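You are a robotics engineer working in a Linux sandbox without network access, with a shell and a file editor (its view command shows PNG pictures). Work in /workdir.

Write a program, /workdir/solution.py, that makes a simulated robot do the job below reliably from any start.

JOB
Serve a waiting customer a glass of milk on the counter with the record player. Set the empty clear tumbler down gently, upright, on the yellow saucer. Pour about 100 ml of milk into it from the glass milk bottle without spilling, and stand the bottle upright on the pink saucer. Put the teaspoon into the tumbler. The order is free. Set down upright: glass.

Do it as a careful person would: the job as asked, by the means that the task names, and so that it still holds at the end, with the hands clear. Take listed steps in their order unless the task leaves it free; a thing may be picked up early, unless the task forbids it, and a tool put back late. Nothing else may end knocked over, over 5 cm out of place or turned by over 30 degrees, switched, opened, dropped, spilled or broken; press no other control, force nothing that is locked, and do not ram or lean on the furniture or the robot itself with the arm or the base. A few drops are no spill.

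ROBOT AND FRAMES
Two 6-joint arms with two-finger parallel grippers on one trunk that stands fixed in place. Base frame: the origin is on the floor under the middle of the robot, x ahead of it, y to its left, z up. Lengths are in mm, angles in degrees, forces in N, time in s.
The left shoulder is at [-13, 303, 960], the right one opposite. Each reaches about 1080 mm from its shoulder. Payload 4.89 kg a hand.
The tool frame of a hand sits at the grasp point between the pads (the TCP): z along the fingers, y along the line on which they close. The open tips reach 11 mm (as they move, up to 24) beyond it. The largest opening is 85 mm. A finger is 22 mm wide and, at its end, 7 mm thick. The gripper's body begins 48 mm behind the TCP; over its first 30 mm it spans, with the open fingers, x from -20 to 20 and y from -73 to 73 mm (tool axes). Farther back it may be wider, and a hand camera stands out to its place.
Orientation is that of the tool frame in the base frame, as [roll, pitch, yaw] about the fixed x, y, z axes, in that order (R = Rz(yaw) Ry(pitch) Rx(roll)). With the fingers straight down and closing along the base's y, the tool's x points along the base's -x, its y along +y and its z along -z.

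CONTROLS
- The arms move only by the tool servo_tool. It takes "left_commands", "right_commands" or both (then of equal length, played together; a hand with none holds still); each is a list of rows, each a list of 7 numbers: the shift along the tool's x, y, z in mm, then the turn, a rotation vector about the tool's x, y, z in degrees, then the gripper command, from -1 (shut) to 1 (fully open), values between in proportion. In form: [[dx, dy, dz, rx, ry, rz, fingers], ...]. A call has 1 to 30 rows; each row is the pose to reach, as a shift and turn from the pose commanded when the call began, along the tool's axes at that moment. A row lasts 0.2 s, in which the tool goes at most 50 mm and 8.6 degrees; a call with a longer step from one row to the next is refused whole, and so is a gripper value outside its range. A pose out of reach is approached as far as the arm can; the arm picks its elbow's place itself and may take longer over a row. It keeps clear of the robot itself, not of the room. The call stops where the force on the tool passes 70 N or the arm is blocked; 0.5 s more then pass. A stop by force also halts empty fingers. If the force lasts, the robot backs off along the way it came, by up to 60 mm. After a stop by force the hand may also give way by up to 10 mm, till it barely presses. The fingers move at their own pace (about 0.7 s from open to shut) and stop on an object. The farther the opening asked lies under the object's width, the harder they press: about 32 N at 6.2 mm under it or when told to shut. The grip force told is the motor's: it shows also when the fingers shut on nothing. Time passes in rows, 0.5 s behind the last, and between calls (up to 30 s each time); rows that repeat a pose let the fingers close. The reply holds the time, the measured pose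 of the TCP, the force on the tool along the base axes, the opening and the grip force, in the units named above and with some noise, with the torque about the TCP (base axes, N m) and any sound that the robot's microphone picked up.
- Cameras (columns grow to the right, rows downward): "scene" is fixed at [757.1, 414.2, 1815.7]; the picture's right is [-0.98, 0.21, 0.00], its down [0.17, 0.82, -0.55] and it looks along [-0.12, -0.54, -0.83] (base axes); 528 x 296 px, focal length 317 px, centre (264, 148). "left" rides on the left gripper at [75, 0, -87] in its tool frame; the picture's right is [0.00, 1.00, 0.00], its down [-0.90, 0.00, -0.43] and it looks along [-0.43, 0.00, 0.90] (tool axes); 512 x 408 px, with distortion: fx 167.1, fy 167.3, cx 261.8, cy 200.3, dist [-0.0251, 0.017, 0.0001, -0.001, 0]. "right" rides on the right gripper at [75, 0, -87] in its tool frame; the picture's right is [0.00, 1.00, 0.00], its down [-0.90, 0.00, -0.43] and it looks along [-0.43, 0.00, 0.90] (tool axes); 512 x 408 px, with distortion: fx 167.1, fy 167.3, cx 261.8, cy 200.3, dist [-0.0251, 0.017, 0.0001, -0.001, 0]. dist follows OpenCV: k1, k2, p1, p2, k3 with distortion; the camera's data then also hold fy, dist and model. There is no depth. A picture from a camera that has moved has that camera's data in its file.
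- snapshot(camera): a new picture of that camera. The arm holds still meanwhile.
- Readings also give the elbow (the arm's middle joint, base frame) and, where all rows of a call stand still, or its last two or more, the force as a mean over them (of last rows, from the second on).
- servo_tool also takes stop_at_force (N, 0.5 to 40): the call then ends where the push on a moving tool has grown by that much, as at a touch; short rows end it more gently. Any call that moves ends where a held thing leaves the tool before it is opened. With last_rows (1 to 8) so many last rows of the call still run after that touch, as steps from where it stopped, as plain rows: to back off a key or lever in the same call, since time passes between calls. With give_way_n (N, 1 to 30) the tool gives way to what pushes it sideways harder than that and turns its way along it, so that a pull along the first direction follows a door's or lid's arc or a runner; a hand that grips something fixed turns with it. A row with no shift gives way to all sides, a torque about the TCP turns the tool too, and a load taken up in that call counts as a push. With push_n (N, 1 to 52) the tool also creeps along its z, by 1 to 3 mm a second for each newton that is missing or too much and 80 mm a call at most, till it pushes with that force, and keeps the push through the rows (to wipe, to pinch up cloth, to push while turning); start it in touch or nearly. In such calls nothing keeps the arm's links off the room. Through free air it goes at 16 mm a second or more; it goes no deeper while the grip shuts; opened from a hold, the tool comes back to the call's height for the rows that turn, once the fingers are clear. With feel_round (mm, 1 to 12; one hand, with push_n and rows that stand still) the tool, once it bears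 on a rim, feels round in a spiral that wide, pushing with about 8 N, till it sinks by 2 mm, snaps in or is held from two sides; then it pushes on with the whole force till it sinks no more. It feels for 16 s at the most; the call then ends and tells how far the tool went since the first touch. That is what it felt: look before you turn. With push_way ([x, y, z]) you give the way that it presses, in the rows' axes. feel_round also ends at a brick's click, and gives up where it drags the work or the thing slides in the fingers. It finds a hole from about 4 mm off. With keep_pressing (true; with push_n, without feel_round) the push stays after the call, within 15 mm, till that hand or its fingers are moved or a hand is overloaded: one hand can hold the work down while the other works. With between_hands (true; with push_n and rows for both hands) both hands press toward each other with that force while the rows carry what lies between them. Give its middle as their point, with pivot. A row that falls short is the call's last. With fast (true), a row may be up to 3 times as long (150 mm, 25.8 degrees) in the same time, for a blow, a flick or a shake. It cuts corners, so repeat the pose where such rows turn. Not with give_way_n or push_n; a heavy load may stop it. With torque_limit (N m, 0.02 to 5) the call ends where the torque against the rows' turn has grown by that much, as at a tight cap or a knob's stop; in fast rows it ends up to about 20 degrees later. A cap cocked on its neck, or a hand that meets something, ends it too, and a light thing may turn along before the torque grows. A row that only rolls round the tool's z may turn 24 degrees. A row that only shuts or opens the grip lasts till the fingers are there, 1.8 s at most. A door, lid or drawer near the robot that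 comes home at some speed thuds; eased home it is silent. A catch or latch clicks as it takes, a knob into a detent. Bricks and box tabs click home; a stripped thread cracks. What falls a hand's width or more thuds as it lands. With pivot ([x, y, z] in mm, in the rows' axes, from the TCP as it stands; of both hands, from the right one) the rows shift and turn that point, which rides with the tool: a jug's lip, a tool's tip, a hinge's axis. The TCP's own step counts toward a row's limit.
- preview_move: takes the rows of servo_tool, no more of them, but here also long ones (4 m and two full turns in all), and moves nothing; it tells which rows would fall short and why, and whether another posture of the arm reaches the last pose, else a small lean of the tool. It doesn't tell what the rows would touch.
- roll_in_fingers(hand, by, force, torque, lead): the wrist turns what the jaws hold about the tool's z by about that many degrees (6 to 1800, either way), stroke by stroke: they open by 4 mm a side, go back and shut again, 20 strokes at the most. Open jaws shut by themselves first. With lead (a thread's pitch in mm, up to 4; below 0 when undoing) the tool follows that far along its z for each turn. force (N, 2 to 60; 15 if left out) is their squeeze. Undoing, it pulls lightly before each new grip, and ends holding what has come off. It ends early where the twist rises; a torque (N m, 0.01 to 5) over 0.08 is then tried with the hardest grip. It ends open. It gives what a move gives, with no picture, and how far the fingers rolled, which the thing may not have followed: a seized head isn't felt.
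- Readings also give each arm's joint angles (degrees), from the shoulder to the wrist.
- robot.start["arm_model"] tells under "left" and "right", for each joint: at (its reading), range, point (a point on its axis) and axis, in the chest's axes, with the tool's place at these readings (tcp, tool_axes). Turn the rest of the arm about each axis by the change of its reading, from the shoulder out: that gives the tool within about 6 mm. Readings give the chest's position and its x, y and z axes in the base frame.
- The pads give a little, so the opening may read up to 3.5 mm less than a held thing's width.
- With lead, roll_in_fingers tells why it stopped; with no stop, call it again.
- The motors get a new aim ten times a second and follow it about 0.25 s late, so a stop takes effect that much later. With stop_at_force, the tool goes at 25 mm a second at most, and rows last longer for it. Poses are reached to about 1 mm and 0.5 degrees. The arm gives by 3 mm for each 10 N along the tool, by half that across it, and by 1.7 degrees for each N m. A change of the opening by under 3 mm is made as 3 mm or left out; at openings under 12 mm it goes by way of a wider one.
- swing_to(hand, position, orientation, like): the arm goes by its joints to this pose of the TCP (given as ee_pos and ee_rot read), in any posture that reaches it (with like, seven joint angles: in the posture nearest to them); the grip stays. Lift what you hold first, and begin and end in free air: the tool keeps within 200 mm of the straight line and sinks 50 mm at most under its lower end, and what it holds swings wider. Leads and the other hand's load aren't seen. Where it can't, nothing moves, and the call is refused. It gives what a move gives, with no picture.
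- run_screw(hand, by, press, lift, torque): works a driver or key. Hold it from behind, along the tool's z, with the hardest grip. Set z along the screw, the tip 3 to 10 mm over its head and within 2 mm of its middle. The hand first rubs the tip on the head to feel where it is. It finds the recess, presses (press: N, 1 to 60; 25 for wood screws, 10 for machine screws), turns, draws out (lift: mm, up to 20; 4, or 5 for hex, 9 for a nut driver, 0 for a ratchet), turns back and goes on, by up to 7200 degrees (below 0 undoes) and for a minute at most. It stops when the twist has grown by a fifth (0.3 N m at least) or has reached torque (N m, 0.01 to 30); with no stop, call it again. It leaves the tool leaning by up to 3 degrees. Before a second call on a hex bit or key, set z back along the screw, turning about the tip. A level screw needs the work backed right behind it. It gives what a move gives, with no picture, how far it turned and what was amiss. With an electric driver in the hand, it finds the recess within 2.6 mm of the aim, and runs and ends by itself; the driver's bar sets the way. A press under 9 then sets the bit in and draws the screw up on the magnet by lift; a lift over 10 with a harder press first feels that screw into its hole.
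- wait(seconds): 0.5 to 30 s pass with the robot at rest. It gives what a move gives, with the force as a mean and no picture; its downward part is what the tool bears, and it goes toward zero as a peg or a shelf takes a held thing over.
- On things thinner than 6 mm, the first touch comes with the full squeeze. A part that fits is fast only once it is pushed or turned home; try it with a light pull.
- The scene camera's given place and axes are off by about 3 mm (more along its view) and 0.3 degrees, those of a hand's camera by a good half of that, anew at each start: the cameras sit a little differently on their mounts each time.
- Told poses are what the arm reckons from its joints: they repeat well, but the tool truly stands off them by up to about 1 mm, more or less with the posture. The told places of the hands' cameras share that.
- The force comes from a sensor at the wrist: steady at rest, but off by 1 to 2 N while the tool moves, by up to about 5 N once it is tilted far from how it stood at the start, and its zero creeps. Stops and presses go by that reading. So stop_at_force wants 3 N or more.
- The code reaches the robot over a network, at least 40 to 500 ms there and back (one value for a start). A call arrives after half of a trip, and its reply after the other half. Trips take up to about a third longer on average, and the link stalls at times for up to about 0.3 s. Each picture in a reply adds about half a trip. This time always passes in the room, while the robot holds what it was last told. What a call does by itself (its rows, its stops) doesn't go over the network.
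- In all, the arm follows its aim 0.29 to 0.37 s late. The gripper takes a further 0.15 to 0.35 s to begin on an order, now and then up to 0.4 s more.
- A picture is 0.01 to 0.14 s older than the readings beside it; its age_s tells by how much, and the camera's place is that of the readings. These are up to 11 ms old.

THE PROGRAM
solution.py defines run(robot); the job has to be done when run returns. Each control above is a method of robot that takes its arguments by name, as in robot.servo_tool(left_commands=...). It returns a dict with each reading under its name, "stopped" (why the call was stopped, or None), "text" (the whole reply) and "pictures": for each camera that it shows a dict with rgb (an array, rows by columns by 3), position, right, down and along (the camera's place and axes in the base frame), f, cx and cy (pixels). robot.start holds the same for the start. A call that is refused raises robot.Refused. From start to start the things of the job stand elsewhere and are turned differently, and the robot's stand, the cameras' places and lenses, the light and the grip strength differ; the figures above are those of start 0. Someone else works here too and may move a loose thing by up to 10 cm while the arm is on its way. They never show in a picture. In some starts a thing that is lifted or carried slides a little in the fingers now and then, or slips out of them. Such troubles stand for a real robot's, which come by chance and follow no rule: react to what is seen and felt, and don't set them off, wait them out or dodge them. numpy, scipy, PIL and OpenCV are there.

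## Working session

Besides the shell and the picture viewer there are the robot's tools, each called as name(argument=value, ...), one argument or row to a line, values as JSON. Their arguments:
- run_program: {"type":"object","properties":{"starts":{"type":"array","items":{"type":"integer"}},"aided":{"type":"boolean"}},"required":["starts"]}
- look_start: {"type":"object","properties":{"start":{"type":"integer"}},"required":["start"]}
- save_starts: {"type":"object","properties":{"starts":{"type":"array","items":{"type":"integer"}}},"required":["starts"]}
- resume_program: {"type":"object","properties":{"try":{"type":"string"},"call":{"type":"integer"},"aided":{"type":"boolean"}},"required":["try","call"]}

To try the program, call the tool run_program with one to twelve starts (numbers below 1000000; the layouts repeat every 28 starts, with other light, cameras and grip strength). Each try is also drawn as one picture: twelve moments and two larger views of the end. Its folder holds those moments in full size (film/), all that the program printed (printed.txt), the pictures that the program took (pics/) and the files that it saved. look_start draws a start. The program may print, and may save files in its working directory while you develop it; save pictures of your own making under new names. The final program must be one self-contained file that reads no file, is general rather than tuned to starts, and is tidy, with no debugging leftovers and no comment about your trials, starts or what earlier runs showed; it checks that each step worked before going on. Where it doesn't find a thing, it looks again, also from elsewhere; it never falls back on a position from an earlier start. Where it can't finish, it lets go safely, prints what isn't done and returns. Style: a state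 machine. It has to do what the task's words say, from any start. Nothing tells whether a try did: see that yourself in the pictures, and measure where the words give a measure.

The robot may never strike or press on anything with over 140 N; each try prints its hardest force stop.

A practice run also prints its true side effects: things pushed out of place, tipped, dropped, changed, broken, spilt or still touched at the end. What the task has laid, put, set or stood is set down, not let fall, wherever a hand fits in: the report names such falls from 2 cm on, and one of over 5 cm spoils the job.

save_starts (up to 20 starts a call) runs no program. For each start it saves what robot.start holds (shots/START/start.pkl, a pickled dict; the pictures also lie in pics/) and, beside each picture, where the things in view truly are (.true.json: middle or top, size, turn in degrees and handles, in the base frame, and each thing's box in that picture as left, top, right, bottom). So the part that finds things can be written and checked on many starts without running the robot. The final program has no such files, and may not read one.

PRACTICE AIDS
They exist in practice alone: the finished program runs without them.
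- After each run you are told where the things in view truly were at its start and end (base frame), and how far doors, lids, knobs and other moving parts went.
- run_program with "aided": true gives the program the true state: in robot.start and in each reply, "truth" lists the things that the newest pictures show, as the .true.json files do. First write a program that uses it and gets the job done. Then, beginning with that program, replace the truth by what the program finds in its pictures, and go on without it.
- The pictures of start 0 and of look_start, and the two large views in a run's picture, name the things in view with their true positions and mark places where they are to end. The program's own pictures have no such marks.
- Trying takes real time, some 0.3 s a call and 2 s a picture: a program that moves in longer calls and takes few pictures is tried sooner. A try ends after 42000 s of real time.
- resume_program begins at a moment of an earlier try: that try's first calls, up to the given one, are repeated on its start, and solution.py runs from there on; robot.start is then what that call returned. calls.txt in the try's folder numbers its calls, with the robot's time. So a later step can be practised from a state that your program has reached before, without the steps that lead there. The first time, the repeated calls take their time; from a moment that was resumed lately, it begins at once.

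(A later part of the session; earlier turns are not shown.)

```bash
cd /workdir/dev; cat src/20_see.py
```

```text
# ---------------------------------------------------------------- seeing round things

MOST_SHIFT = 160.0               # how far from its last place a thing is looked for
LEAST_SCORES = {"glass": 0.85, "bottle": 0.78, "spoon": 0.5, "yellow saucer": 0.75, "pink saucer": 0.75,
                "held glass": 0.42, "held bottle": 0.55, "held spoon": 0.42,
                "milk in glass": 0.34, "milk in bottle": 0.27, "spoon in glass": 0.2}


def sure(what, score, share=1.0):
    return score > share * LEAST_SCORES[what]


class Outline:
    """The curves by which a round thing shows in a view, for many poses of it at once."""

    def __init__(self, name, view, feet, axes):
        self.name, self.feet = name, feet[:, None]
        self.axes = np.broadcast_to(axes, feet.shape)[:, None]
        offset = view.eye - self.feet
        self.eye_height = (offset * self.axes).sum(-1)
        level = offset - self.eye_height[..., None] * self.axes
        self.eye_distance = np.linalg.norm(level, axis=-1)
        self.frames = np.concatenate([unit(level), np.cross(self.axes, unit(level)), self.axes], 1)

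    def points(self, angles, heights, inset=0.0):
        """Points on the wall; the angles count round the axis from the camera's side."""
        radii = radius_of(self.name, heights) - inset
        own = np.broadcast_arrays(radii * np.cos(angles), radii * np.sin(angles), heights)
        return self.feet + np.stack(own, -1) @ self.frames

    def grazing(self, heights):
        """The angles at which the wall is seen edge on."""
        slopes = radius_of(self.name, heights + 0.5) - radius_of(self.name, heights - 0.5)
        reach = radius_of(self.name, heights) + slopes * (self.eye_height - heights)
        return np.arccos(np.clip(reach / self.eye_distance, -0.95, 0.95))

    def sides(self, low, high, count, inset=0.0):
        heights = np.linspace(low, high, count)
        return [self.points(sign * self.grazing(h), h, inset) for sign, h in ((1, heights), (-1, heights[::-1]))]

    def near_arc(self, height, count, inset=0.0):
        return self.points(self.grazing(height) * np.linspace(-0.9, 0.9, count), height, inset)

    def far_arc(self, height, count, inset=0.0):
        return self.points(np.pi + (np.pi - self.grazing(height)) * np.linspace(-0.9, 0.9, count),
                           height, inset)


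def milk_edge(name, view, feet, axes, levels):
    """How surely the edge of the milk's surface shows in a glass or bottle at each pose or level."""
    levels = np.reshape(levels, (-1, 1))
    shape = Outline(name, view, feet + levels * (axes - UP), UP)
    pixels, across, visible = trace(view, shape.points(np.linspace(-3.05, 3.05, 32), levels, WALLS[name]))
    edge = (sample(milk_slope(view), pixels) * across).sum(-1) * visible
    return edge.sum(1) / np.maximum(visible.sum(1), 20)


def milk_in(name, view, thing):
    """The ml of milk that are seen in the glass or the bottle; None if no surface is seen."""
    levels = np.arange(FLOORS[name] + 2, 0.7 * PROFILES[name][-1][0], 0.25)
    scores = milk_edge(name, view, thing.p, thing.R[:, 2], levels)
    ml = float(ml_up_to(name, levels[scores.argmax()]))
    return ml if sure(f"milk in {name}", scores.max()) else None


def likeness(name, view, feet, axes, milk=0.0):
    """How much the view looks like having a round thing at each pose: about 1 if so, 0 if not."""
    shape = Outline(name, view, feet, axes)
    if name in SAUCERS:
        rim = shape.points(np.linspace(-3, 3, 24), SAUCER_HEIGHT)
        return bluer(view, rim) * (1.8 if name == "pink saucer" else -1.8)
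    if name == "glass":
        curves = [*shape.sides(8, 84, 7), shape.near_arc(GLASS_HEIGHT, 11, 1), shape.far_arc(GLASS_HEIGHT, 11, 1),
                  shape.near_arc(0, 7), shape.far_arc(FLOORS[name], 7, 2)]
        score = np.array([1.3, 1.3, 1.5, 1.5, 1, 1]) @ [lines(view, curve) for curve in curves]
        return score + 1.2 * milk_edge(name, view, feet, axes, level_of(name, milk)) if milk else score
    curves = [*shape.sides(5, 114, 8), *shape.sides(124, 172, 6), shape.far_arc(BOTTLE_HEIGHT, 8),
              shape.near_arc(0, 8)]
    return sum(0.3 * bluer(view, curve) + 0.6 * lines(view, curve) for curve in curves)


def search_area(counter, near, step, reach=MOST_SHIFT):
    """Points on the counter top: about a place where a thing was, or wherever things may stand."""
    if near is None:
        return counter.to_base(grid(np.arange(-20, DEPTH, step), np.arange(-720, 230, step), TOP))
    offsets = np.arange(-reach, reach + 1, step)
    return at(near, 0) + grid(offsets, offsets, TOP) @ counter.R.T


def find_round(name, views, counter, things, near=None, milk=0.0):
    """The pose of a saucer, the glass or the bottle on the counter; None if it isn't seen.

    It takes less to be believed close to where it was than at another place.
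    """
    def score(places):
        feet, axes = resting(name, places, things)
        return sum(likeness(name, view, feet, axes, milk) for view in views) / np.sqrt(len(views))

    step = 4.0 if name in SAUCERS else 3.0 if near is None else 2.0
    places = search_area(counter, near, step).reshape(-1, 3)
    places = places[counter.bare(places, 20), :2]
    for other in {"glass", "bottle"} & set(things) - {name} if name not in SAUCERS else ():
        places = places[np.linalg.norm(places - things[other].p[:2], axis=1) > 60]
    place, best = best_of(score, places, [step / 2] * 2)
    share = 1.0
    if near is not None:
        close_by = best_of(score, search_area(counter, near, 1, 8).reshape(-1, 3)[:, :2], [0.5] * 2, 1)
        if close_by[1] > best - 0.25:
            (place, best), share = close_by, 0.62
    feet, axes = resting(name, place[None], things)
    return standing(feet[0], axes[0]) if sure(name, best, share) else None


# ---------------------------------------------------------------- seeing the spoon

# Half widths along the spoon, from the tip of the bowl.
BOWL = np.array([[0.5, 3, 7, 12, 18, 24, 30, 35, 39, 42.5], [4, 6.8, 9.5, 12, 13.7, 14, 13.3, 11.5, 8.7, 4.3]])
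HANDLE = np.array([[42.5, SPOON_LENGTH], [2.0, 4.5]])


def spoon_template(yaw, step):
    """Weights that favour a spoon, with its handle along yaw, and bare counter all round it."""
    offsets = np.arange(-84, 85, step)
    points = grid(offsets, offsets, 0) @ turn(UP, yaw)
    weights = 0
    for widths in (BOWL, HANDLE):
        part = np.abs(points[..., 1]) < np.interp(points[..., 0] + SPOON_LENGTH / 2, *widths, 0, 0)
        inside = blur(part.astype(np.float32), 1.2 / step)
        around = np.clip(4 * blur(part.astype(np.float32), 5 / step), 0, 1) * (1 - inside)
        weights = weights + (inside / inside.sum() - around / around.sum())
    return weights.astype(np.float32)


def find_spoon(views, counter, near=None):
    """The pose of the spoon that lies on the counter; None if it isn't seen."""
    step = 2.0
    points = search_area(counter, near, step, MOST_SHIFT + SPOON_LENGTH / 4) + 6 * UP
    bare = counter.bare(points, 3)
    total, count = np.zeros((2,) + bare.shape, np.float32)
    for view in views:
        blue, visible = view.read(blueness(view), points)
        if (visible & bare).sum() > 500:
            levels = np.clip((blue - np.median(blue[visible & bare])) * 200 + 100, 0, 255).astype(np.uint8)
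            levels[~(visible & bare)] = 100
            above = levels.astype(np.float32) - cv2.medianBlur(levels, 31)
            weight = (visible & bare) / ((points - view.eye) ** 2).sum(-1)
            total, count = total + weight * np.clip(above / 30, -0.3, 1), count + weight
    steel = (total / (count + 1e-9)).astype(np.float32)
    best = (-np.inf,)
    for yaw in np.arange(0, 360, 3.0):
        fit = cv2.filter2D(steel, -1, spoon_template(yaw, step), borderType=cv2.BORDER_CONSTANT)
        best = max(best, (fit.max(), fit.argmax(), yaw))
    spoon = lying(points.reshape(-1, 3)[best[1]], counter.yaw + best[2])
    return spoon if sure("spoon", best[0]) else None


@per_view
def tone(view):
    return np.dstack([np.log(blur(view.rgb.mean(2), 0.7) + 25), 2 * blueness(view)])


def handle_shows(view, glass):
    """Whether a spoon's handle is seen to lean in the glass and to stand out over its rim."""
    lengths = np.linspace(50, 134, 22)

    def differ(a, b):
        return np.linalg.norm(a - b, axis=-1)

    def score(leanings):
        ways = Rotation.from_rotvec(np.radians(leanings[:, :1]) * UP).apply([1, 0, 0])
        tips = glass.p + 8 * UP - leanings[:, 1:2] * ways + leanings[:, 2:] * np.cross(UP, ways)
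        axes = unit(glass.p + GLASS_HEIGHT * UP + 32 * ways - tips)[:, None]
        middle = tips[:, None] + lengths[:, None] * axes
        aside = unit(np.cross(axes, middle - view.eye)) * (np.interp(lengths, *HANDLE) + 2.5)[:, None]
        (own, visible), (left, _), (right, _) = (view.read(tone(view), middle + k * aside) for k in (0, 1, -1))
        streak = np.clip(differ(own, left) + differ(own, right) - 1.5 * differ(left, right), -0.1, 0.6) * visible
        span = differ(view.project(middle[:, 0])[0], view.project(middle[:, -1])[0])
        return streak.reshape(len(tips), 2, -1).mean(2).min(1) * np.minimum(1, span / 40)

    leanings = combinations(np.arange(0, 360, 2.0), np.arange(4, 30, 3), np.arange(-12, 13, 3))
    return sure("spoon in glass", best_of(score, leanings, [1, 1.5, 1.5])[1])


# ---------------------------------------------------------------- seeing what the hand holds

def held_likeness(name, view, places, turns):
    """How much the hand camera's view looks like having the held thing at each pose."""
    if name == "spoon":
        half = np.column_stack([np.full(BOWL.shape[1], -5.0), BOWL[1], BOWL[0]])
        rims = [places[:, None] + (np.vstack([half[::-1], half * [1, -1, 1]]) + [0, aside, 0])
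                @ turns.transpose(0, 2, 1) for aside in (-1.5, 0, 1.5)]
        return np.max([2 * lines(view, rim) + bluer(view, rim) for rim in rims], 0)
    shape = Outline(name, view, places, turns[:, :, 2])
    if name == "glass":
        curves = [*shape.sides(5, 80, 12), shape.near_arc(91, 15, 1.3), shape.far_arc(91, 15, 1.5),
                  shape.far_arc(FLOORS[name], 11, 1.7), shape.near_arc(2.7, 11)]
        return sum(lines(view, curve) for curve in curves) + 0.15 * bluer(view, shape.near_arc(0, 11))
    shoulder, neck = shape.sides(122, 158, 12), shape.sides(161, 174, 6)
    lip = [shape.near_arc(BOTTLE_HEIGHT, 15, 0.5), shape.far_arc(BOTTLE_HEIGHT, 15, 1)]
    parts = [(0.6, shape.sides(95, 117, 6)), (1.2, shoulder), (1.0, neck), (1.0, lip),
             (0.3, shape.sides(122, 158, 12, 3.5)), (0.5, shape.sides(161, 174, 6, 3.3))]
    return (sum(weight * lines(view, curve) for weight, curves in parts for curve in curves)
            + 0.1 * sum(bluer(view, curve) for curve in shoulder + neck)
            + 0.4 * np.maximum(-bluer(view, lip[0]), bluer(view, lip[1])))


def find_slide(load, view, pose):
    """How the load has moved in the fingers (see slid); None if it isn't recognised."""
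    def score(moves):
        places, turns = slid(load, moves)
        doubt = np.log1p((moves / [3, 2.5, 3]) ** 2) @ [0.015, 0.11, 0.04]
        return held_likeness(load.name, view, pose.p + places @ pose.R.T, pose.R @ turns) - doubt

    if load.name == "spoon":
        moves = combinations(np.arange(-15, 25, 1.5), [0], np.arange(-70, 12, 1.5))
    else:
        moves = combinations(np.arange(-6, 50, 1.5), np.arange(-12, 17, 2), np.arange(-15, 15.1, 1.5))
    move, best = best_of(score, moves, [0.75, 1, 0.75], 6)
    return move if sure(f"held {load.name}", best) else None
```

```bash
cd /workdir/dev; cat src/30_plan.py src/40_drive.py
```

```text
# ---------------------------------------------------------------- planning

Grasp = namedtuple("Grasp", "pose posture opening standoff")
WANTED_ROOM = 22.0                       # routes keep this much room where they can
LEAST_ROOM = 4.0
SPOON_OPENING = 28.0
HOVER = 42.0                             # how high over its place a load is looked at


def body_of(name):
    """Balls around a thing that can be carried, in its own frame."""
    if name == "spoon":
        return np.vstack([chain([0, 0, 15], [0, 0, 32], 15, 2), chain([0, 0, 55], [0, 0, 132], 8, 7)])
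    (_, foot), (height, lip) = PROFILES[name][0], PROFILES[name][-1]
    heights = np.arange(foot, height - lip + 10, 18)
    core = np.column_stack([0 * heights, 0 * heights, heights, radius_of(name, heights)])
    edges = np.vstack([ring(foot - 5, 10) + 6 * UP, ring(lip - 5, 10) + (height - 6) * UP])
    return np.vstack([core, np.column_stack([edges, np.full(len(edges), 6.0)])])


def posts_of(name, thing):
    """Upright cylinders around a thing where it stands or lies."""
    x, y, z = thing.p
    if name == "spoon" and thing.R[2, 2] > 0.5:
        return [[x, y, 60, z, z + SPOON_LENGTH]]
    if name == "spoon":
        return [[*(thing.p + s * thing.R[:, 2])[:2], 20, TOP, TOP + 15] for s in (18, 52, 86, 120)]
    if name in SAUCERS:
        return [[x, y, SAUCER_RADIUS, TOP, TOP + SAUCER_HEIGHT]]
    if name == "glass":
        return [[x, y, 36, z, z + GLASS_HEIGHT]]
    return [[x, y, 40, z, z + 128], [x, y, 35, z, z + 150], [x, y, 28, z, z + BOTTLE_HEIGHT]]


class Space:
    """The room that one arm has, with a given opening and load, among the furniture and things."""

    def __init__(self, counter, things, hand, posture, opening, load=None):
        self.counter, self.things, self.hand, self.posture = counter, things, hand, posture
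        self.opening, self.load = opening, load
        self.tool = hand_balls(opening)
        if load:
            self.tool = np.vstack([self.tool, carry(body_of(load.name), load.p, load.R)])
        posts = [post for name, thing in things.items() for post in posts_of(name, thing)]
        self.posts = np.array(posts + [[0, 0, 0, 0, 0]], float)

    def without(self, *names, load=None):
        """The same space with some things, which are about to be touched, left out."""
        things = {name: thing for name, thing in self.things.items() if name not in names}
        return Space(self.counter, things, self.hand, self.posture, self.opening, load)

    def room(self, poses):
        """The least gap at each pose; far below zero where the arm doesn't reach."""
        p, R = np.array([pose.p for pose in poses]), np.array([pose.R for pose in poses])
        _, reached, arm = solve_arm(self.hand, p, R, self.posture)
        room = np.full(len(poses), -1e3)
        if reached.any():
            balls = np.concatenate([arm[reached], carry(self.tool, p[reached], R[reached])], -2)
            room[reached] = np.minimum(self.counter.gaps(balls), post_gaps(balls, self.posts)).min(-1)
        return room

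    def least(self, *stops):
        """The least gap on straight ways through some poses."""
        return self.room([stops[0]] + along(stops, 15, 5)).min()

    def hidden(self, pose, glass):
        """The share of the glass that the hand's camera can't see from a pose."""
        points = np.vstack([ring(33, 8) + height * UP for height in (0, 40, GLASS_HEIGHT)])
        sights = (glass.p + points - pose.p) @ pose.R - CAMERA
        near = self.tool[np.linalg.norm(self.tool[:, :3] - CAMERA, axis=1) > 45]
        covered = free_lengths(CAMERA, unit(sights), near) < np.linalg.norm(sights, axis=1)
        return np.mean(covered | (unit(sights) @ CAMERA_AXIS < 0.6))

    def inward(self, pose):
        return unit((SHOULDER[self.hand] - pose.p) * [1, 1, 0])

    def route(self, start, goal):
        """The stops of a short way with enough room, without the start; None if there is none."""
        start_room, goal_room = np.maximum(self.room([start, goal]), -30)
        if goal_room < LEAST_ROOM - 2:
            return None

        def slack(a, b):
            poses = between(a, b, 15, 5)
            places = np.array([pose.p for pose in poses])
            needed = np.minimum(start_room + 0.1 * np.linalg.norm(places - start.p, axis=1),
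                                goal_room + 0.1 * np.linalg.norm(places - goal.p, axis=1))
            return (self.room(poses) - np.minimum(needed - 2, WANTED_ROOM)).min()

        def exits(pose):
            ways = [UP * 0] + [self.inward(pose) * d for d in (60, 150, 280)]
            ways += [-unit(pose.R[:, 2] * [1, 1, 0] + 1e-6) * d for d in (70, 150)]
            stops = [shifted(pose, way + UP * h) for way in ways for h in (0, 50, 110, 180)]
            return [(stop, slack(pose, stop) if i else 0.0) for i, stop in enumerate(stops)]

        def length(option):
            stops = [start, option[0][0], option[1][0], goal]
            return sum(np.linalg.norm(b.p - a.p) for a, b in zip(stops, stops[1:]))

        if slack(start, goal) >= 0:
            return [goal]
        best_slack, best = -0.6 * WANTED_ROOM, None
        arrivals = exits(goal)
        for (a, leaving), (b, arriving) in sorted(((a, b) for a in exits(start) for b in arrivals), key=length):
            if min(leaving, arriving) > best_slack:
                spare = min(leaving, arriving, slack(a, b))
                if spare > best_slack and self.least(a, b, goal) > min(start_room, LEAST_ROOM) - 2:
                    best_slack, best = spare, [a, b, goal]
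                if best_slack >= 0:
                    break
        return best


def ranked(options):
    """Of (room, cost, option) triples the options with enough room, the best first."""
    usable = [(min(room, WANTED_ROOM) - cost, i, option)
              for i, (room, cost, option) in enumerate(options) if room >= LEAST_ROOM]
    return [option for _, _, option in sorted(usable, reverse=True)]


def yaws_toward(point, spread=60):
    """Tool yaws for reaching a point with the right arm, each with a cost for how awkward it is."""
    straight = bearing(point - SHOULDER["right"])
    return [(straight + off, abs(off + 8) / 12) for off in np.arange(-spread, spread + 1, 5)]


def lifted(pose, by=28.0):
    """The pose raised, and drawn in a little so that a stretched arm can follow."""
    return shifted(pose, by * (UP + 0.3 * unit((SHOULDER["right"] - pose.p) * [1, 1, 0])))


def grasps_on(name, counter, things, posture, opening, standoff, choices, least=LEAST_ROOM):
    """Ranked grasps on a standing thing; choices are (pitch, height, short of the axis, cost)."""
    space = Space(counter, things, "right", posture, opening).without(name)
    foot, axis, options = things[name].p, things[name].R[:, 2], []
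    for yaw, awkward in yaws_toward(foot):
        for pitch, height, short, cost in choices:
            R = aim(yaw, pitch, 0 if posture == WRIST_UNDER else 180)
            pose = Pose(foot + height * axis - short * heading(yaw), R)
            room = space.least(backed(pose, standoff), pose, lifted(pose))
            if room >= least:
                options.append((room, awkward + cost, Grasp(pose, posture, opening, standoff)))
    return ranked(options)


def glass_grasps(counter, things, least=LEAST_ROOM):
    choices = [(pitch, 71, 0, abs(pitch - 50) / 10) for pitch in (35, 43, 50, 60, 72)]
    return grasps_on("glass", counter, things, WRIST_UNDER, FULL_OPENING, 80, choices, least)


def body_grasps(counter, things, least=LEAST_ROOM):
    """Level grasps round the bottle's body, fit for pouring."""
    choices = [(10, 88, 3, 0), (0, 88, 2, 1), (0, 100, 2, 2), (10, 100, 3, 1), (18, 102, 4, 3)]
    return grasps_on("bottle", counter, things, WRIST_OVER, FULL_OPENING, 70, choices, least)


def neck_grasps(counter, things):
    """Grasps by the neck, which reach farther and over other things, fit only for carrying."""
    choices = [(pitch, 164, short, abs(pitch - 35) / 10 + short / 2)
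               for pitch in (15, 25, 35, 45) for short in (-2, 4, 9)]
    return (grasps_on("bottle", counter, things, WRIST_UNDER, 74.0, 60, choices, WANTED_ROOM / 2)
            or grasps_on("bottle", counter, things, WRIST_UNDER, 61.0, 60, choices))


def spoon_grasps(counter, things):
    """Ranked grasps from above near the handle's end, with the bowl on the camera's side."""
    spoon, options = things["spoon"], []
    under = [saucer for saucer in SAUCERS if apart(things[saucer].p, middle_of(spoon)) < SAUCER_RADIUS]
    space = Space(counter, things, "right", WRIST_UNDER, SPOON_OPENING).without("spoon", *under)
    for from_end in (26, 20, 32):
        place = at(spoon.p + (SPOON_LENGTH - from_end) * spoon.R[:, 2], TOP + finger_tips(SPOON_OPENING))
        for twist in (0, -5, 5, -10, 10, -15, 15):
            pose = Pose(place, aim(bearing(spoon.R[:, 2]) + twist, 90))
            room = space.least(backed(pose, 80), backed(pose, 12))
            options.append((room, abs(twist) / 2 + abs(from_end - 26) / 2,
                            Grasp(pose, WRIST_UNDER, SPOON_OPENING, 80)))
    return ranked(options)


def upright_at(load, pose, foot):
    """The tool pose, facing as pose does, that stands the load upright with its foot at a point."""
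    held = thing_at(load, pose)
    return tool_for(load, Pose(foot, tipping(held.R[:, 2], UP) @ held.R))


def set_downs(space, pose, foot):
    """Ranked tool poses that stand the load upright with its foot at a point."""
    load, options = space.load, []
    start = upright_at(load, pose, foot)
    under = [saucer for saucer in SAUCERS if apart(space.things[saucer].p, foot) < SAUCER_RADIUS]
    empty = Space(space.counter, space.things, "right", space.posture, FULL_OPENING)
    laden = space.without(*under, load=load)
    for yaw, awkward in yaws_toward(foot):
        goal = upright_at(load, Pose(foot, turn(UP, yaw - bearing(start.R[:, 2])) @ start.R), foot)
        room = min(empty.least(backed(goal, 80), goal),
                   laden.least(shifted(goal, 30 * UP), shifted(goal, HOVER * UP)))
        options.append((room, awkward, goal))
    return ranked(options)


def free_places(space):
    """Places on the counter where a thing can stand, clear of all else."""
    places = search_area(space.counter, None, 40).reshape(-1, 3)
    balls = np.column_stack([places + 5 * UP, np.full(len(places), 60.0)])
    return list(places[space.counter.bare(places, 70) & (post_gaps(balls, space.posts) > 0)])


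Pour = namedtuple("Pour", "yaw side")    # the way the fingers point; +1 tips to their left, -1 right
POUR_TILTS = np.arange(0, 101, 5.0)


def pour_pose(load, glass, pour, tilt):
    """The tool pose with the bottle tilted, its lip over the glass and its neck clear of the rim."""
    way = heading(pour.yaw + 90 * pour.side)
    forward = unit(load.R[2] * [1, 1, 0])
    upright = turn(UP, pour.yaw - bearing(forward))
    R = turn(np.cross(UP, way), tilt) @ upright
    lip = BOTTLE_HEIGHT * UP + radius_of("bottle", BOTTLE_HEIGHT) * (upright.T @ way)
    short = np.interp(tilt, [0, 35, 60, 70], [70, 34, 5, -6])
    above = np.interp(tilt, [0, 35, 60, 70, 80, 90], [130, 104, 55, 33, 22, 15])
    return tool_for(load, Pose(glass.p + (GLASS_HEIGHT + above) * UP - short * way - R @ lip, R))


def pours(space, glass):
    """Ranked ways to tip the held bottle over the glass."""
    others, arm_only = space.without("glass", load=space.load), space.without()
    options = []
    for yaw, awkward in yaws_toward(glass.p):
        for side in (1, -1):
            poses = [pour_pose(space.load, glass, Pour(yaw, side), tilt) for tilt in POUR_TILTS]
            room = min(others.room(poses).min(), arm_only.room(poses).min())
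            options.append((room, awkward + (side < 0), Pour(yaw, side)))
    return ranked(options)


def level_viewpoints(space, glass, pour, most_hidden):
    """Ranked poses with the bottle upright, from which the camera sees the glass beside it."""
    upright, options = pour_pose(space.load, glass, pour, 0), []
    for back, aside, rise in combinations([100, 130, 160, 70], [80, 60, 40], [-10, 10, 40, 70]):
        pose = shifted(upright, rise * UP - back * heading(pour.yaw) - aside * heading(pour.yaw + 90 * pour.side))
        hidden = space.hidden(pose, glass)
        if hidden <= most_hidden:
            options.append((space.least(pose, upright), (rise + abs(back - 100) - aside) / 12 + 50 * hidden, pose))
    return ranked(options)


def pour_plans(space, glass):
    """Ways to pour, each with a viewpoint; those with a clear view of the glass come first."""
    ways = pours(space, glass)
    return ((pour, pose) for most_hidden in (0.1, 1.0) for pour in ways
            for pose in level_viewpoints(space, glass, pour, most_hidden)[:2])


SPOON_DROP = 115.0                       # the spoon is lowered straight into the glass from this high


def spoon_insertions(space, glass):
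    """Ranked tool poses that stand the held spoon, leaning, on the bottom of the glass."""
    options = []
    empty = Space(space.counter, space.things, "right", space.posture, 30.0)
    for yaw, awkward in yaws_toward(glass.p):
        for lean in (20, 25, 30):
            R = aim(yaw, lean)
            tip = glass.p + FLOORS["glass"] * UP - 0.6 * lean * heading(yaw)
            goal = Pose(tip - R @ space.load.p, R)
            room = empty.least(backed(goal, 60), goal, shifted(goal, SPOON_DROP * UP))
            options.append((room + 6, awkward + abs(lean - 22) / 3, goal))
    return ranked(options)


def spoon_viewpoints(space, glass, goal):
    """Ranked poses short of an insertion, from which the camera sees the glass beside the spoon."""
    forward, over, options = unit(goal.R[:, 2] * [1, 1, 0]), shifted(goal, SPOON_DROP * UP), []
    for back, aside, rise in combinations([70, 100, 40], [55, -55, 75, -75], [50, 80, SPOON_DROP]):
        pose = shifted(goal, rise * UP - back * forward + aside * np.cross(UP, forward))
        cost = (rise + abs(back - 70) + abs(aside)) / 12 + 50 * space.hidden(pose, glass)
        options.append((space.least(pose, Pose(at(pose.p, over.p[2]), goal.R), over), cost, pose))
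    return ranked(options)


def free_air(counter, posture):
    """A pose well clear of the furniture, where the right wrist may change its posture."""
    yaw = bearing(counter.to_base([415, 0, 0]) - SHOULDER["right"])
    R = aim(yaw - 20, 40) if posture == WRIST_UNDER else aim(yaw - 20, 15, 180)
    wrist = SHOULDER["right"] + 370 * heading(yaw - 8) + (350 if posture == WRIST_UNDER else 290) * UP
    return Pose(wrist + TOOL * R[:, 2], R)


def survey_poses(counter, attempt):
    """Poses above all loose things from which the right camera sees the free part of the counter."""
    offset = [[0, 0, 0], [-45, -50, -10], [-25, 45, 15]][attempt % 3]
    return [Pose(counter.to_base(np.add([x, y, z], offset)), aim(counter.yaw + yaw, pitch))
            for x, y, z, yaw, pitch in [(60, -400, 1190, 10, 68), (265, -330, 1160, 12, 55),
                                        (255, -150, 1160, -5, 55), (70, -90, 1190, 15, 68)]]


def unwound(pose):
    """The upright hand at the same place, turned to the middle of the wrist's range."""
    roll = solve_arm("right", *pose, WRIST_UNDER)[0][5]
    return Pose(pose.p, turn(UP, roll) @ pose.R)


# ---------------------------------------------------------------- driving the robot

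class Setback(Exception):
    """A step didn't work as planned; the message says how."""


class Hand:
    """One arm with its gripper and its latest readings."""

    def __init__(self, robot, name):
        self.robot, self.name, self.reply = robot, name, robot.start
        self.command = 1.0
        self.camera_shift = np.zeros(3)

    def reading(self, key):
        return self.reply[f"{self.name}_{key}"]

    @property
    def pose(self):
        return Pose(np.array(self.reading("ee_pos"), float),
                    Rotation.from_euler("xyz", self.reading("ee_rot"), degrees=True).as_matrix())

    @property
    def posture(self):
        return WRIST_UNDER if self.reading("joint angles")[5] > 0 else WRIST_OVER

    @property
    def opening(self):
        return float(self.reading("grip_width"))

    def balls(self, own_camera=False):
        """Balls around the whole arm; its own camera doesn't hide anything from itself."""
        tool = hand_balls(self.opening)[:-2 if own_camera else None]
        return np.vstack([carry(tool, *self.pose), solve_arm(self.name, *self.pose, self.posture)[2]])

    def play(self, poses, **options):
        """One call through some poses; returns why it stopped, if it did."""
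        origin = self.pose
        rows = [[*(origin.R.T @ (p - origin.p)).tolist(),
                 *Rotation.from_matrix(origin.R.T @ R).as_rotvec(degrees=True).tolist(), self.command]
                for p, R in poses]
        self.reply = self.robot.servo_tool(**{f"{self.name}_commands": rows}, **options)
        return self.reply["stopped"]

    def move(self, *stops, step=36.0, swing=7.0):
        """Go straight from stop to stop."""
        poses = along([self.pose, *stops], step, swing)
        for first in range(0, len(poses), 29):
            stopped = self.play(poses[first:first + 29] + [poses[first:first + 29][-1]])
            if stopped:
                raise Setback(f"a move was stopped: {stopped}")
        if np.linalg.norm(self.pose.p - stops[-1].p) > 8:
            raise Setback("the arm fell short of its aim")

    def feel_toward(self, goal, force, step=2.0):
        """Go slowly toward a pose; tells whether something was touched on the way."""
        poses = between(self.pose, goal, step, 2.0)
        return any(self.play(poses[first:first + 30], stop_at_force=force)
                   for first in range(0, len(poses), 30))

    def set_opening(self, width):
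        self.command = float(np.clip(2 * width / FULL_OPENING - 1, -1, 1))
        self.play([self.pose])

    def swing(self, goal, posture):
        joints = solve_arm(self.name, *goal, posture)[0]
        self.reply = self.robot.swing_to(
            hand=self.name, position=goal.p.tolist(), like=np.insert(joints, 2, 0).tolist(),
            orientation=Rotation.from_matrix(goal.R).as_euler("xyz", degrees=True).tolist())
        if self.reply["stopped"] or self.posture != posture:
            raise Setback("the wrist didn't change its posture")

    def wait(self, seconds):
        self.reply = self.robot.wait(seconds=seconds)
```

```bash
cd /workdir/dev; cat src/50_job.py
```

```text
# ---------------------------------------------------------------- the job

AIMED_ML, ENOUGH_ML = 98.0, 88.0  # a little under 100, since only a shortfall can be made good
MOST_ML = 520.0                  # the bottle holds no more than this
GRIP_WIDTHS = {"glass": (62, 76), "bottle": (44, 83), "spoon": (1, 18)}
FIRM_HOLD = (12.0, 10.0, 7.0)    # how far a load may have moved (see slid) and still be worked with
LOST_HOLD = (45.0, 0.0, 0.0)     # what is assumed of a held load that isn't recognised
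PARKING = Pose(np.array([400.0, 390.0, 1270.0]), aim(-45, 50))
MOST_SETBACKS = 12


class Job:
    """The state machine. Each state is a method that returns the next state, or None at the end.

    find_room -> survey -> choose -> take_glass -> place_glass -> choose
                                  -> take_bottle -> (pour ->) place_bottle -> choose
                                  -> take_spoon -> place_spoon -> choose
                                  -> finish
    A setback in any state leads to recover and a new survey; too many lead to give_up.
    """

    def __init__(self, robot):
        self.robot = robot
        self.right, self.left = Hand(robot, "right"), Hand(robot, "left")
        self.counter = None
        self.things = {}             # what stands or lies on the counter, by name
        self.load = None             # what the right hand holds, as last seen
        self.as_taken = None         # how it sat in the fingers when they shut
        self.taken_at = None         # where the hand was then
        self.slide = np.zeros(3)     # how it has moved in them since
        self.milk = 0.0              # ml in the glass
        self.full = None             # ml seen in the bottle before pouring
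        self.kept = MOST_ML          # the most that it still holds, going by how far it was tipped
        self.spoon_in = False
        self.surveys = 0
        self.setbacks = 0

    def run(self):
        state = self.find_room
        while state:
            try:
                state = state()
            except (Setback, self.robot.Refused) as setback:
                print(f"{state.__name__}: {setback}")
                self.setbacks += 1
                if state in (self.find_room, self.finish, self.give_up):
                    state = None
                else:
                    state = self.recover if self.setbacks < MOST_SETBACKS else self.give_up
        left_over = self.not_done()
        print("Not done: " + "; ".join(left_over) if left_over else f"Served, with {self.milk:.0f} ml of milk.")

    # ------------------------------------------------------------ what is known

    def stands_on(self, name, saucer):
        return (name in self.things and saucer in self.things
                and apart(self.things[name].p, self.things[saucer].p) < 14)

    def poured(self):
        return self.milk > ENOUGH_ML

    def holds(self):
        least, most = GRIP_WIDTHS[self.load.name] if self.load else (0, 0)
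        return least < self.right.opening < most

    def not_done(self):
        steps = [(self.stands_on("glass", "yellow saucer"), "the tumbler isn't on the yellow saucer"),
                 (self.poured(), f"only {self.milk:.0f} ml of milk are poured"),
                 (self.stands_on("bottle", "pink saucer"), "the bottle isn't on the pink saucer"),
                 (self.spoon_in, "the teaspoon isn't in the tumbler"),
                 (not self.holds(), "the hand has found no safe place for what it holds")]
        return [text for done, text in steps if not done]

    def space(self):
        return Space(self.counter, self.things, "right", self.right.posture, self.right.opening, self.load)

    # ------------------------------------------------------------ looking

    def view(self, camera, picture):
        blockers = [hand.balls(own_camera=hand.name == camera) for hand in (self.right, self.left)]
        if self.counter:
            blockers.append(self.counter.blockers())
        for hand in (self.right, self.left):
            if hand.name == camera:
                picture = {**picture, "position": picture["position"] + hand.pose.R @ hand.camera_shift}
        return View(picture, np.vstack(blockers))

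    def look(self, *cameras):
        return [self.view(camera, self.robot.snapshot(camera=camera)["pictures"][camera])
                for camera in cameras]

    def find_again(self, name, views):
        """Update a thing's place from new pictures; returns how far it was off."""
        before = self.things[name]
        found = (find_spoon(views, self.counter, middle_of(before)) if name == "spoon"
                 else find_round(name, views, self.counter, self.things, before.p, self.milk))
        if found is None:
            raise Setback(f"the {name} isn't where it was")
        self.things[name] = found
        return max(apart(found.p, before.p), apart(middle_of(found), middle_of(before)))

    def check_grip(self):
        if self.load and not self.holds():
            raise Setback(f"the {self.load.name} isn't in the hand")

    def see_load(self, view):
        """Update how the load sits in the fingers; returns how far its foot has moved."""
        self.check_grip()
        slide = find_slide(self.as_taken, view, self.right.pose)
        self.slide = np.array(LOST_HOLD) if slide is None else slide
        places, turns = slid(self.as_taken, self.slide[None])
        before, self.load = self.load, self.load._replace(p=places[0], R=turns[0])
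        return float(np.linalg.norm(self.load.p - before.p))

    def check_hold(self):
        if (np.abs(self.slide) > FIRM_HOLD).any():
            raise Setback(f"the {self.load.name} has slid in the fingers")

    # ------------------------------------------------------------ moving

    def travel(self, goal):
        route = self.space().route(self.right.pose, goal)
        if route is None:
            raise Setback("there is no free way")
        self.right.move(*route, step=30.0 if self.load else 42.0)
        self.check_grip()

    def first_reachable(self, options, pose_of=lambda option: option):
        space = self.space()
        for option in islice(options, 12):
            if space.route(self.right.pose, pose_of(option)):
                return option
        raise Setback("there is no room for the hand")

    def take_posture(self, posture):
        if self.right.posture != posture:
            self.travel(free_air(self.counter, self.right.posture))
            self.right.swing(free_air(self.counter, posture), posture)

    def rise_and_unwind(self):
        """Raise the hand, whose fingers point down, and turn the wrist to the middle of its range."""
        pose = self.right.pose
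        high = Pose(at(pose.p, max(pose.p[2], TOP + 225)), pose.R)
        self.right.move(high, unwound(high), step=30.0)
        self.check_grip()

    def hover(self, pose):
        """Go high over a place with the fingers down, and turn the wrist there as in pose."""
        high = Pose(at(pose.p, TOP + 225), pose.R)
        self.travel(unwound(high))
        self.right.move(high)

    def withdraw(self):
        """Open the empty hand, and draw it back and up, clear of whatever may stand about it."""
        self.right.set_opening(self.right.opening + 20)
        space, pose = self.space(), self.right.pose
        if pose.p[2] > TOP + 240:
            return
        if space.least(pose, backed(pose, 60)) > min(space.least(pose), LEAST_ROOM) - 2:
            self.right.move(backed(pose, 60), step=14.0)
        if pose.R[2, 2] < -0.99:
            self.rise_and_unwind()
        high = Pose(at(self.right.pose.p, TOP + 270), self.right.pose.R)
        self.travel(self.first_reachable(shifted(high, far * space.inward(high)) for far in (0, 60, 150, 280)))

    # ------------------------------------------------------------ taking and putting

    def line_up(self, name, plan):
        """Bring the open hand before a thing and look at it; returns the grasp that fits what is seen."""
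        for _ in range(4):
            grasps = plan(self.counter, self.things)
            if not grasps:
                raise Setback(f"there is no room to grasp the {name}")
            self.take_posture(grasps[0].posture)
            self.right.set_opening(grasps[0].opening)
            if name == "spoon":
                self.hover(grasps[0].pose)
            grasp = self.first_reachable(grasps, lambda option: backed(option.pose, option.standoff))
            self.travel(backed(grasp.pose, grasp.standoff))
            relation = holding(name, self.things[name], grasp.pose)
            for _ in range(3):
                off = self.find_again(name, self.look("right"))
                if off > 12:
                    break
                pose = tool_for(relation, self.things[name])
                self.right.move(backed(pose, grasp.standoff))
                if off < 4:
                    return pose
        raise Setback(f"the {name} doesn't stay in one place")

    def take(self, name, plan):
        pose = self.line_up(name, plan)
        if name == "spoon":
            self.right.move(backed(pose, 24), step=14.0)
            if not self.right.feel_toward(backed(pose, -6), 4.0):
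                raise Setback("the fingers didn't reach the counter")
        elif self.right.feel_toward(pose, 9.0, step=5.0):
            raise Setback(f"the fingers met something on their way round the {name}")
        self.right.set_opening(0)
        self.taken_at, self.slide = self.right.pose, np.zeros(3)
        self.load = self.as_taken = centred(holding(name, self.things.pop(name), self.taken_at))
        self.check_grip()
        self.right.move(lifted(self.right.pose), step=8.0)
        self.see_load(*self.look("right"))
        self.check_hold()

    def lower_until_touch(self, lowest):
        """Lower the hand until it is stopped twice at one height."""
        for attempt in range(5):
            height = self.right.pose.p[2]
            if not self.right.feel_toward(lowest, 4.0, step=1.6):
                break
            self.check_grip()
            if attempt and height - self.right.pose.p[2] < 1.2:
                return
        raise Setback(f"the {self.load.name} found nothing to rest on")

    def carry_over(self, feet):
        """Bring the load just over the first of some places where it can be stood; returns that place."""
        space, pose = self.space(), self.right.pose
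        options = ((foot, shifted(goal, HOVER * UP)) for foot in feet
                   for goal in set_downs(space, pose, foot)[:12 if len(feet) == 1 else 3])
        foot, over = self.first_reachable(options, lambda option: option[1])
        self.travel(over)
        return foot

    def put_down(self, foot):
        """Stand the load, which hangs just over a place, there; let go and draw back."""
        name, goal = self.load.name, upright_at(self.load, self.right.pose, foot)
        self.right.move(shifted(goal, HOVER * UP), step=8.0, swing=3.0)
        self.lower_until_touch(shifted(goal, -(10 + max(self.slide[0], 0)) * UP))
        if self.right.pose.p[2] > goal.p[2] + 10:
            self.see_load(*self.look("right"))
            if thing_at(self.load, self.right.pose).p[2] > foot[2] + 10:
                self.right.move(shifted(self.right.pose, 25 * UP), step=8.0)
                raise Setback(f"something is in the way under the {name}")
        self.right.set_opening(min(self.right.opening + 20, FULL_OPENING))
        self.things[name], self.load = standing(foot), None
        self.right.move(backed(self.right.pose, 75), step=15.0)

    def put_on(self, saucer):
        name = self.load.name
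        for _ in range(5):
            self.carry_over([at(self.things[saucer].p, TOP + SEATS[name])])
            views = self.look("right", "left", "scene")
            if max(self.see_load(views[0]), self.find_again(saucer, views)) < 6:
                break
        else:
            raise Setback(f"the {saucer} doesn't stay in one place")
        self.put_down(at(self.things[saucer].p, TOP + SEATS[name]))
        views = self.look("right", "left", "scene")
        self.find_again(saucer, views)
        self.find_again(name, views)
        if not self.stands_on(name, saucer):
            raise Setback(f"the {name} isn't in the middle of the {saucer}")

    def put_back(self):
        """Lay the spoon where it was taken, or stand another load on the nearest free place."""
        if self.load.name == "spoon":
            if self.right.pose.R[2, 2] > -0.99:
                self.hover(self.taken_at)
            self.travel(backed(self.taken_at, 40 + SPOON_LENGTH * abs(self.load.R[2, 2])))
            self.right.feel_toward(backed(self.taken_at, 1), 4.0, step=3.0)
            self.load = None
            return
        here = thing_at(self.load, self.right.pose).p
        feet = free_places(self.space()) + [thing_at(self.as_taken, self.taken_at).p]
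        foot = self.carry_over(sorted(feet, key=lambda foot: apart(foot, here)))
        self.see_load(*self.look("right"))
        self.put_down(foot)

    # ------------------------------------------------------------ pouring

    def face_glass(self):
        """Hold the bottle where the camera sees its milk and the glass; returns the way to pour from there."""
        for _ in range(4):
            plans = pour_plans(self.space(), self.things["glass"])
            pour, viewpoint = self.first_reachable(plans, lambda plan: plan[1])
            self.travel(viewpoint)
            views = self.look("right")
            self.see_load(*views)
            if self.find_again("glass", views) < 8:
                self.gauge(*views)
                return pour
        raise Setback("the glass doesn't stay in one place")

    def gauge(self, view):
        """Update the ml in the glass, from its level and from what the bottle has lost."""
        in_bottle = milk_in("bottle", view, thing_at(self.load, self.right.pose))
        if self.kept < MOST_ML:
            in_glass, lost = milk_in("glass", view, self.things["glass"]), (self.full or 0) - self.kept
            if in_glass:
                self.milk = (in_glass + lost) / 2 if abs(in_glass - lost) < 20 else in_glass
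            elif not in_bottle or abs(in_bottle - self.kept) < 20:
                self.milk = max(self.milk, lost)
        if not self.milk:
            self.full = in_bottle

    def tip(self, pour, content, keep):
        """Tip the bottle slowly over the glass until it keeps only so many ml, and right it again."""
        hand, glass, load = self.right, self.things["glass"], self.load
        brimming, last = tilt_keeping(content + HOLDBACK_ML), tilt_keeping(keep)

        def turn_to(tilt, step, rise=0.0):
            now = np.degrees(np.arccos(np.clip(thing_at(load, hand.pose).R[2, 2], -1, 1)))
            tilts = np.linspace(now, tilt, int(abs(tilt - now) / step) + 2)
            hand.move(*[shifted(pour_pose(load, glass, pour, t), rise * UP) for t in tilts], step=25.0)

        try:
            turn_to(brimming - 8, 4.0)
            self.see_load(*self.look("right"))
            self.check_hold()
            load, self.kept = self.load, keep
            turn_to(brimming, 1.0)
            turn_to(last, 0.14)
            hand.wait(5.0)
            turn_to(last - 12, 6.0)
            hand.wait(1.5)
        except Setback:
            turn_to(0, 4.0, rise=50.0)
            raise
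        turn_to(0, 4.0)

    # ------------------------------------------------------------ states

    def find_room(self):
        pictures = self.robot.start["pictures"]
        for hand in (self.right, self.left):
            hand.camera_shift = camera_shift(self.view(hand.name, pictures[hand.name]), hand.pose)
        self.counter = find_counter([self.view(camera, picture) for camera, picture in pictures.items()])
        for yaw in (0, 30, -20):
            self.left.move(Pose(PARKING.p, turn(UP, yaw) @ PARKING.R))
            self.counter = self.counter or find_counter(self.look("right", "left", "scene"))
            if self.counter:
                return self.survey
        raise Setback("the counter isn't seen")

    def survey(self):
        self.take_posture(WRIST_UNDER)
        self.right.set_opening(FULL_OPENING)
        views, found = [], {}
        for pose in survey_poses(self.counter, self.surveys):
            if self.space().route(self.right.pose, pose):
                self.travel(pose)
                views += self.look("right")
        if not self.surveys:
            self.counter = refine_counter(views, self.counter, 12, 1.5)
        self.surveys += 1
        views += self.look("left", "scene")
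        for name in (*SAUCERS, "bottle", "glass"):
            found[name] = find_round(name, views, self.counter, found, milk=self.milk)
            if found[name] is None:
                raise Setback(f"the {name} isn't seen")
            self.things[name] = found[name]
        spoon = None if self.spoon_in else find_spoon(views, self.counter)
        if spoon is None and not self.spoon_in:
            self.spoon_in = self.poured() and any(handle_shows(view, found["glass"]) for view in views)
            if not self.spoon_in:
                raise Setback("the spoon isn't seen")
        self.things["spoon"] = spoon or standing(found["glass"].p)
        return self.choose

    def choose(self):
        if not self.stands_on("glass", "yellow saucer"):
            bottle_in_way = (not self.stands_on("bottle", "pink saucer")
                             and not glass_grasps(self.counter, self.things, WANTED_ROOM / 2))
            return self.take_bottle if bottle_in_way else self.take_glass
        if not (self.poured() and self.stands_on("bottle", "pink saucer")):
            return self.take_bottle
        return self.finish if self.spoon_in else self.take_spoon

    def take_glass(self):
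        self.take("glass", glass_grasps)
        return self.place_glass

    def place_glass(self):
        self.put_on("yellow saucer")
        return self.choose

    def take_bottle(self):
        to_pour = self.stands_on("glass", "yellow saucer") and not self.poured()
        by_body = to_pour and (self.stands_on("bottle", "pink saucer")
                               or body_grasps(self.counter, self.things, WANTED_ROOM / 2))
        self.take("bottle", body_grasps if by_body else neck_grasps)
        return self.pour if by_body else self.place_bottle

    def pour(self):
        pour, viewpoint = self.face_glass(), self.right.pose
        if not self.poured():
            self.check_hold()
            content = min(self.kept, self.full or MOST_ML)
            keep = content - (AIMED_ML - self.milk)
            if keep < HOLDBACK_ML:
                print("pour: there isn't enough milk in the bottle")
                return self.give_up
            self.tip(pour, content, keep)
            self.travel(viewpoint)
            view, = self.look("right")
            self.see_load(view)
            self.gauge(view)
        return self.place_bottle if self.poured() else self.pour

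    def place_bottle(self):
        self.put_on("pink saucer")
        return self.choose

    def take_spoon(self):
        self.take("spoon", spoon_grasps)
        self.rise_and_unwind()
        return self.place_spoon

    def place_spoon(self):
        space, glass = self.space(), self.things["glass"]
        plans = ((goal, pose) for goal in spoon_insertions(space, glass)
                 for pose in spoon_viewpoints(space, glass, goal)[:2])
        goal, viewpoint = self.first_reachable(plans, lambda plan: plan[1])
        self.travel(viewpoint)
        view, = self.look("right")
        tip = thing_at(self.load, goal).p
        self.see_load(view)
        self.check_hold()
        if self.find_again("glass", [view]) > 8:
            raise Setback("the glass has been moved")
        goal = shifted(goal, tip + self.things["glass"].p - glass.p - thing_at(self.load, goal).p)
        over = shifted(goal, SPOON_DROP * UP)
        self.right.move(Pose(at(viewpoint.p, over.p[2]), goal.R), over, step=25.0)
        self.check_grip()
        self.right.feel_toward(shifted(goal, -3 * UP), 3.0, step=4.0)
        if self.holds() and self.right.pose.p[2] > goal.p[2] + 15:
            self.right.move(over, step=12.0)
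            raise Setback("the spoon was stopped over the bottom of the glass")
        self.right.set_opening(30.0)
        self.things["spoon"], self.load = standing(self.things["glass"].p), None
        self.right.move(backed(self.right.pose, 70), step=14.0)
        return self.check_spoon

    def check_spoon(self):
        pose = self.right.pose
        for rise, aside in ((0, 0), (30, 45), (30, -45)):
            if rise:
                self.travel(shifted(backed(pose, 15), rise * UP + aside * pose.R[:, 1]))
            self.spoon_in = handle_shows(*self.look("right"), self.things["glass"])
            if self.spoon_in:
                return self.choose
        raise Setback("the spoon isn't seen in the glass")

    def recover(self):
        if self.holds():
            self.put_back()
        self.load = None
        self.withdraw()
        return self.survey

    def give_up(self):
        self.recover()
        return None

    def finish(self):
        self.withdraw()
        return None


def run(robot):
    Job(robot).run()
```

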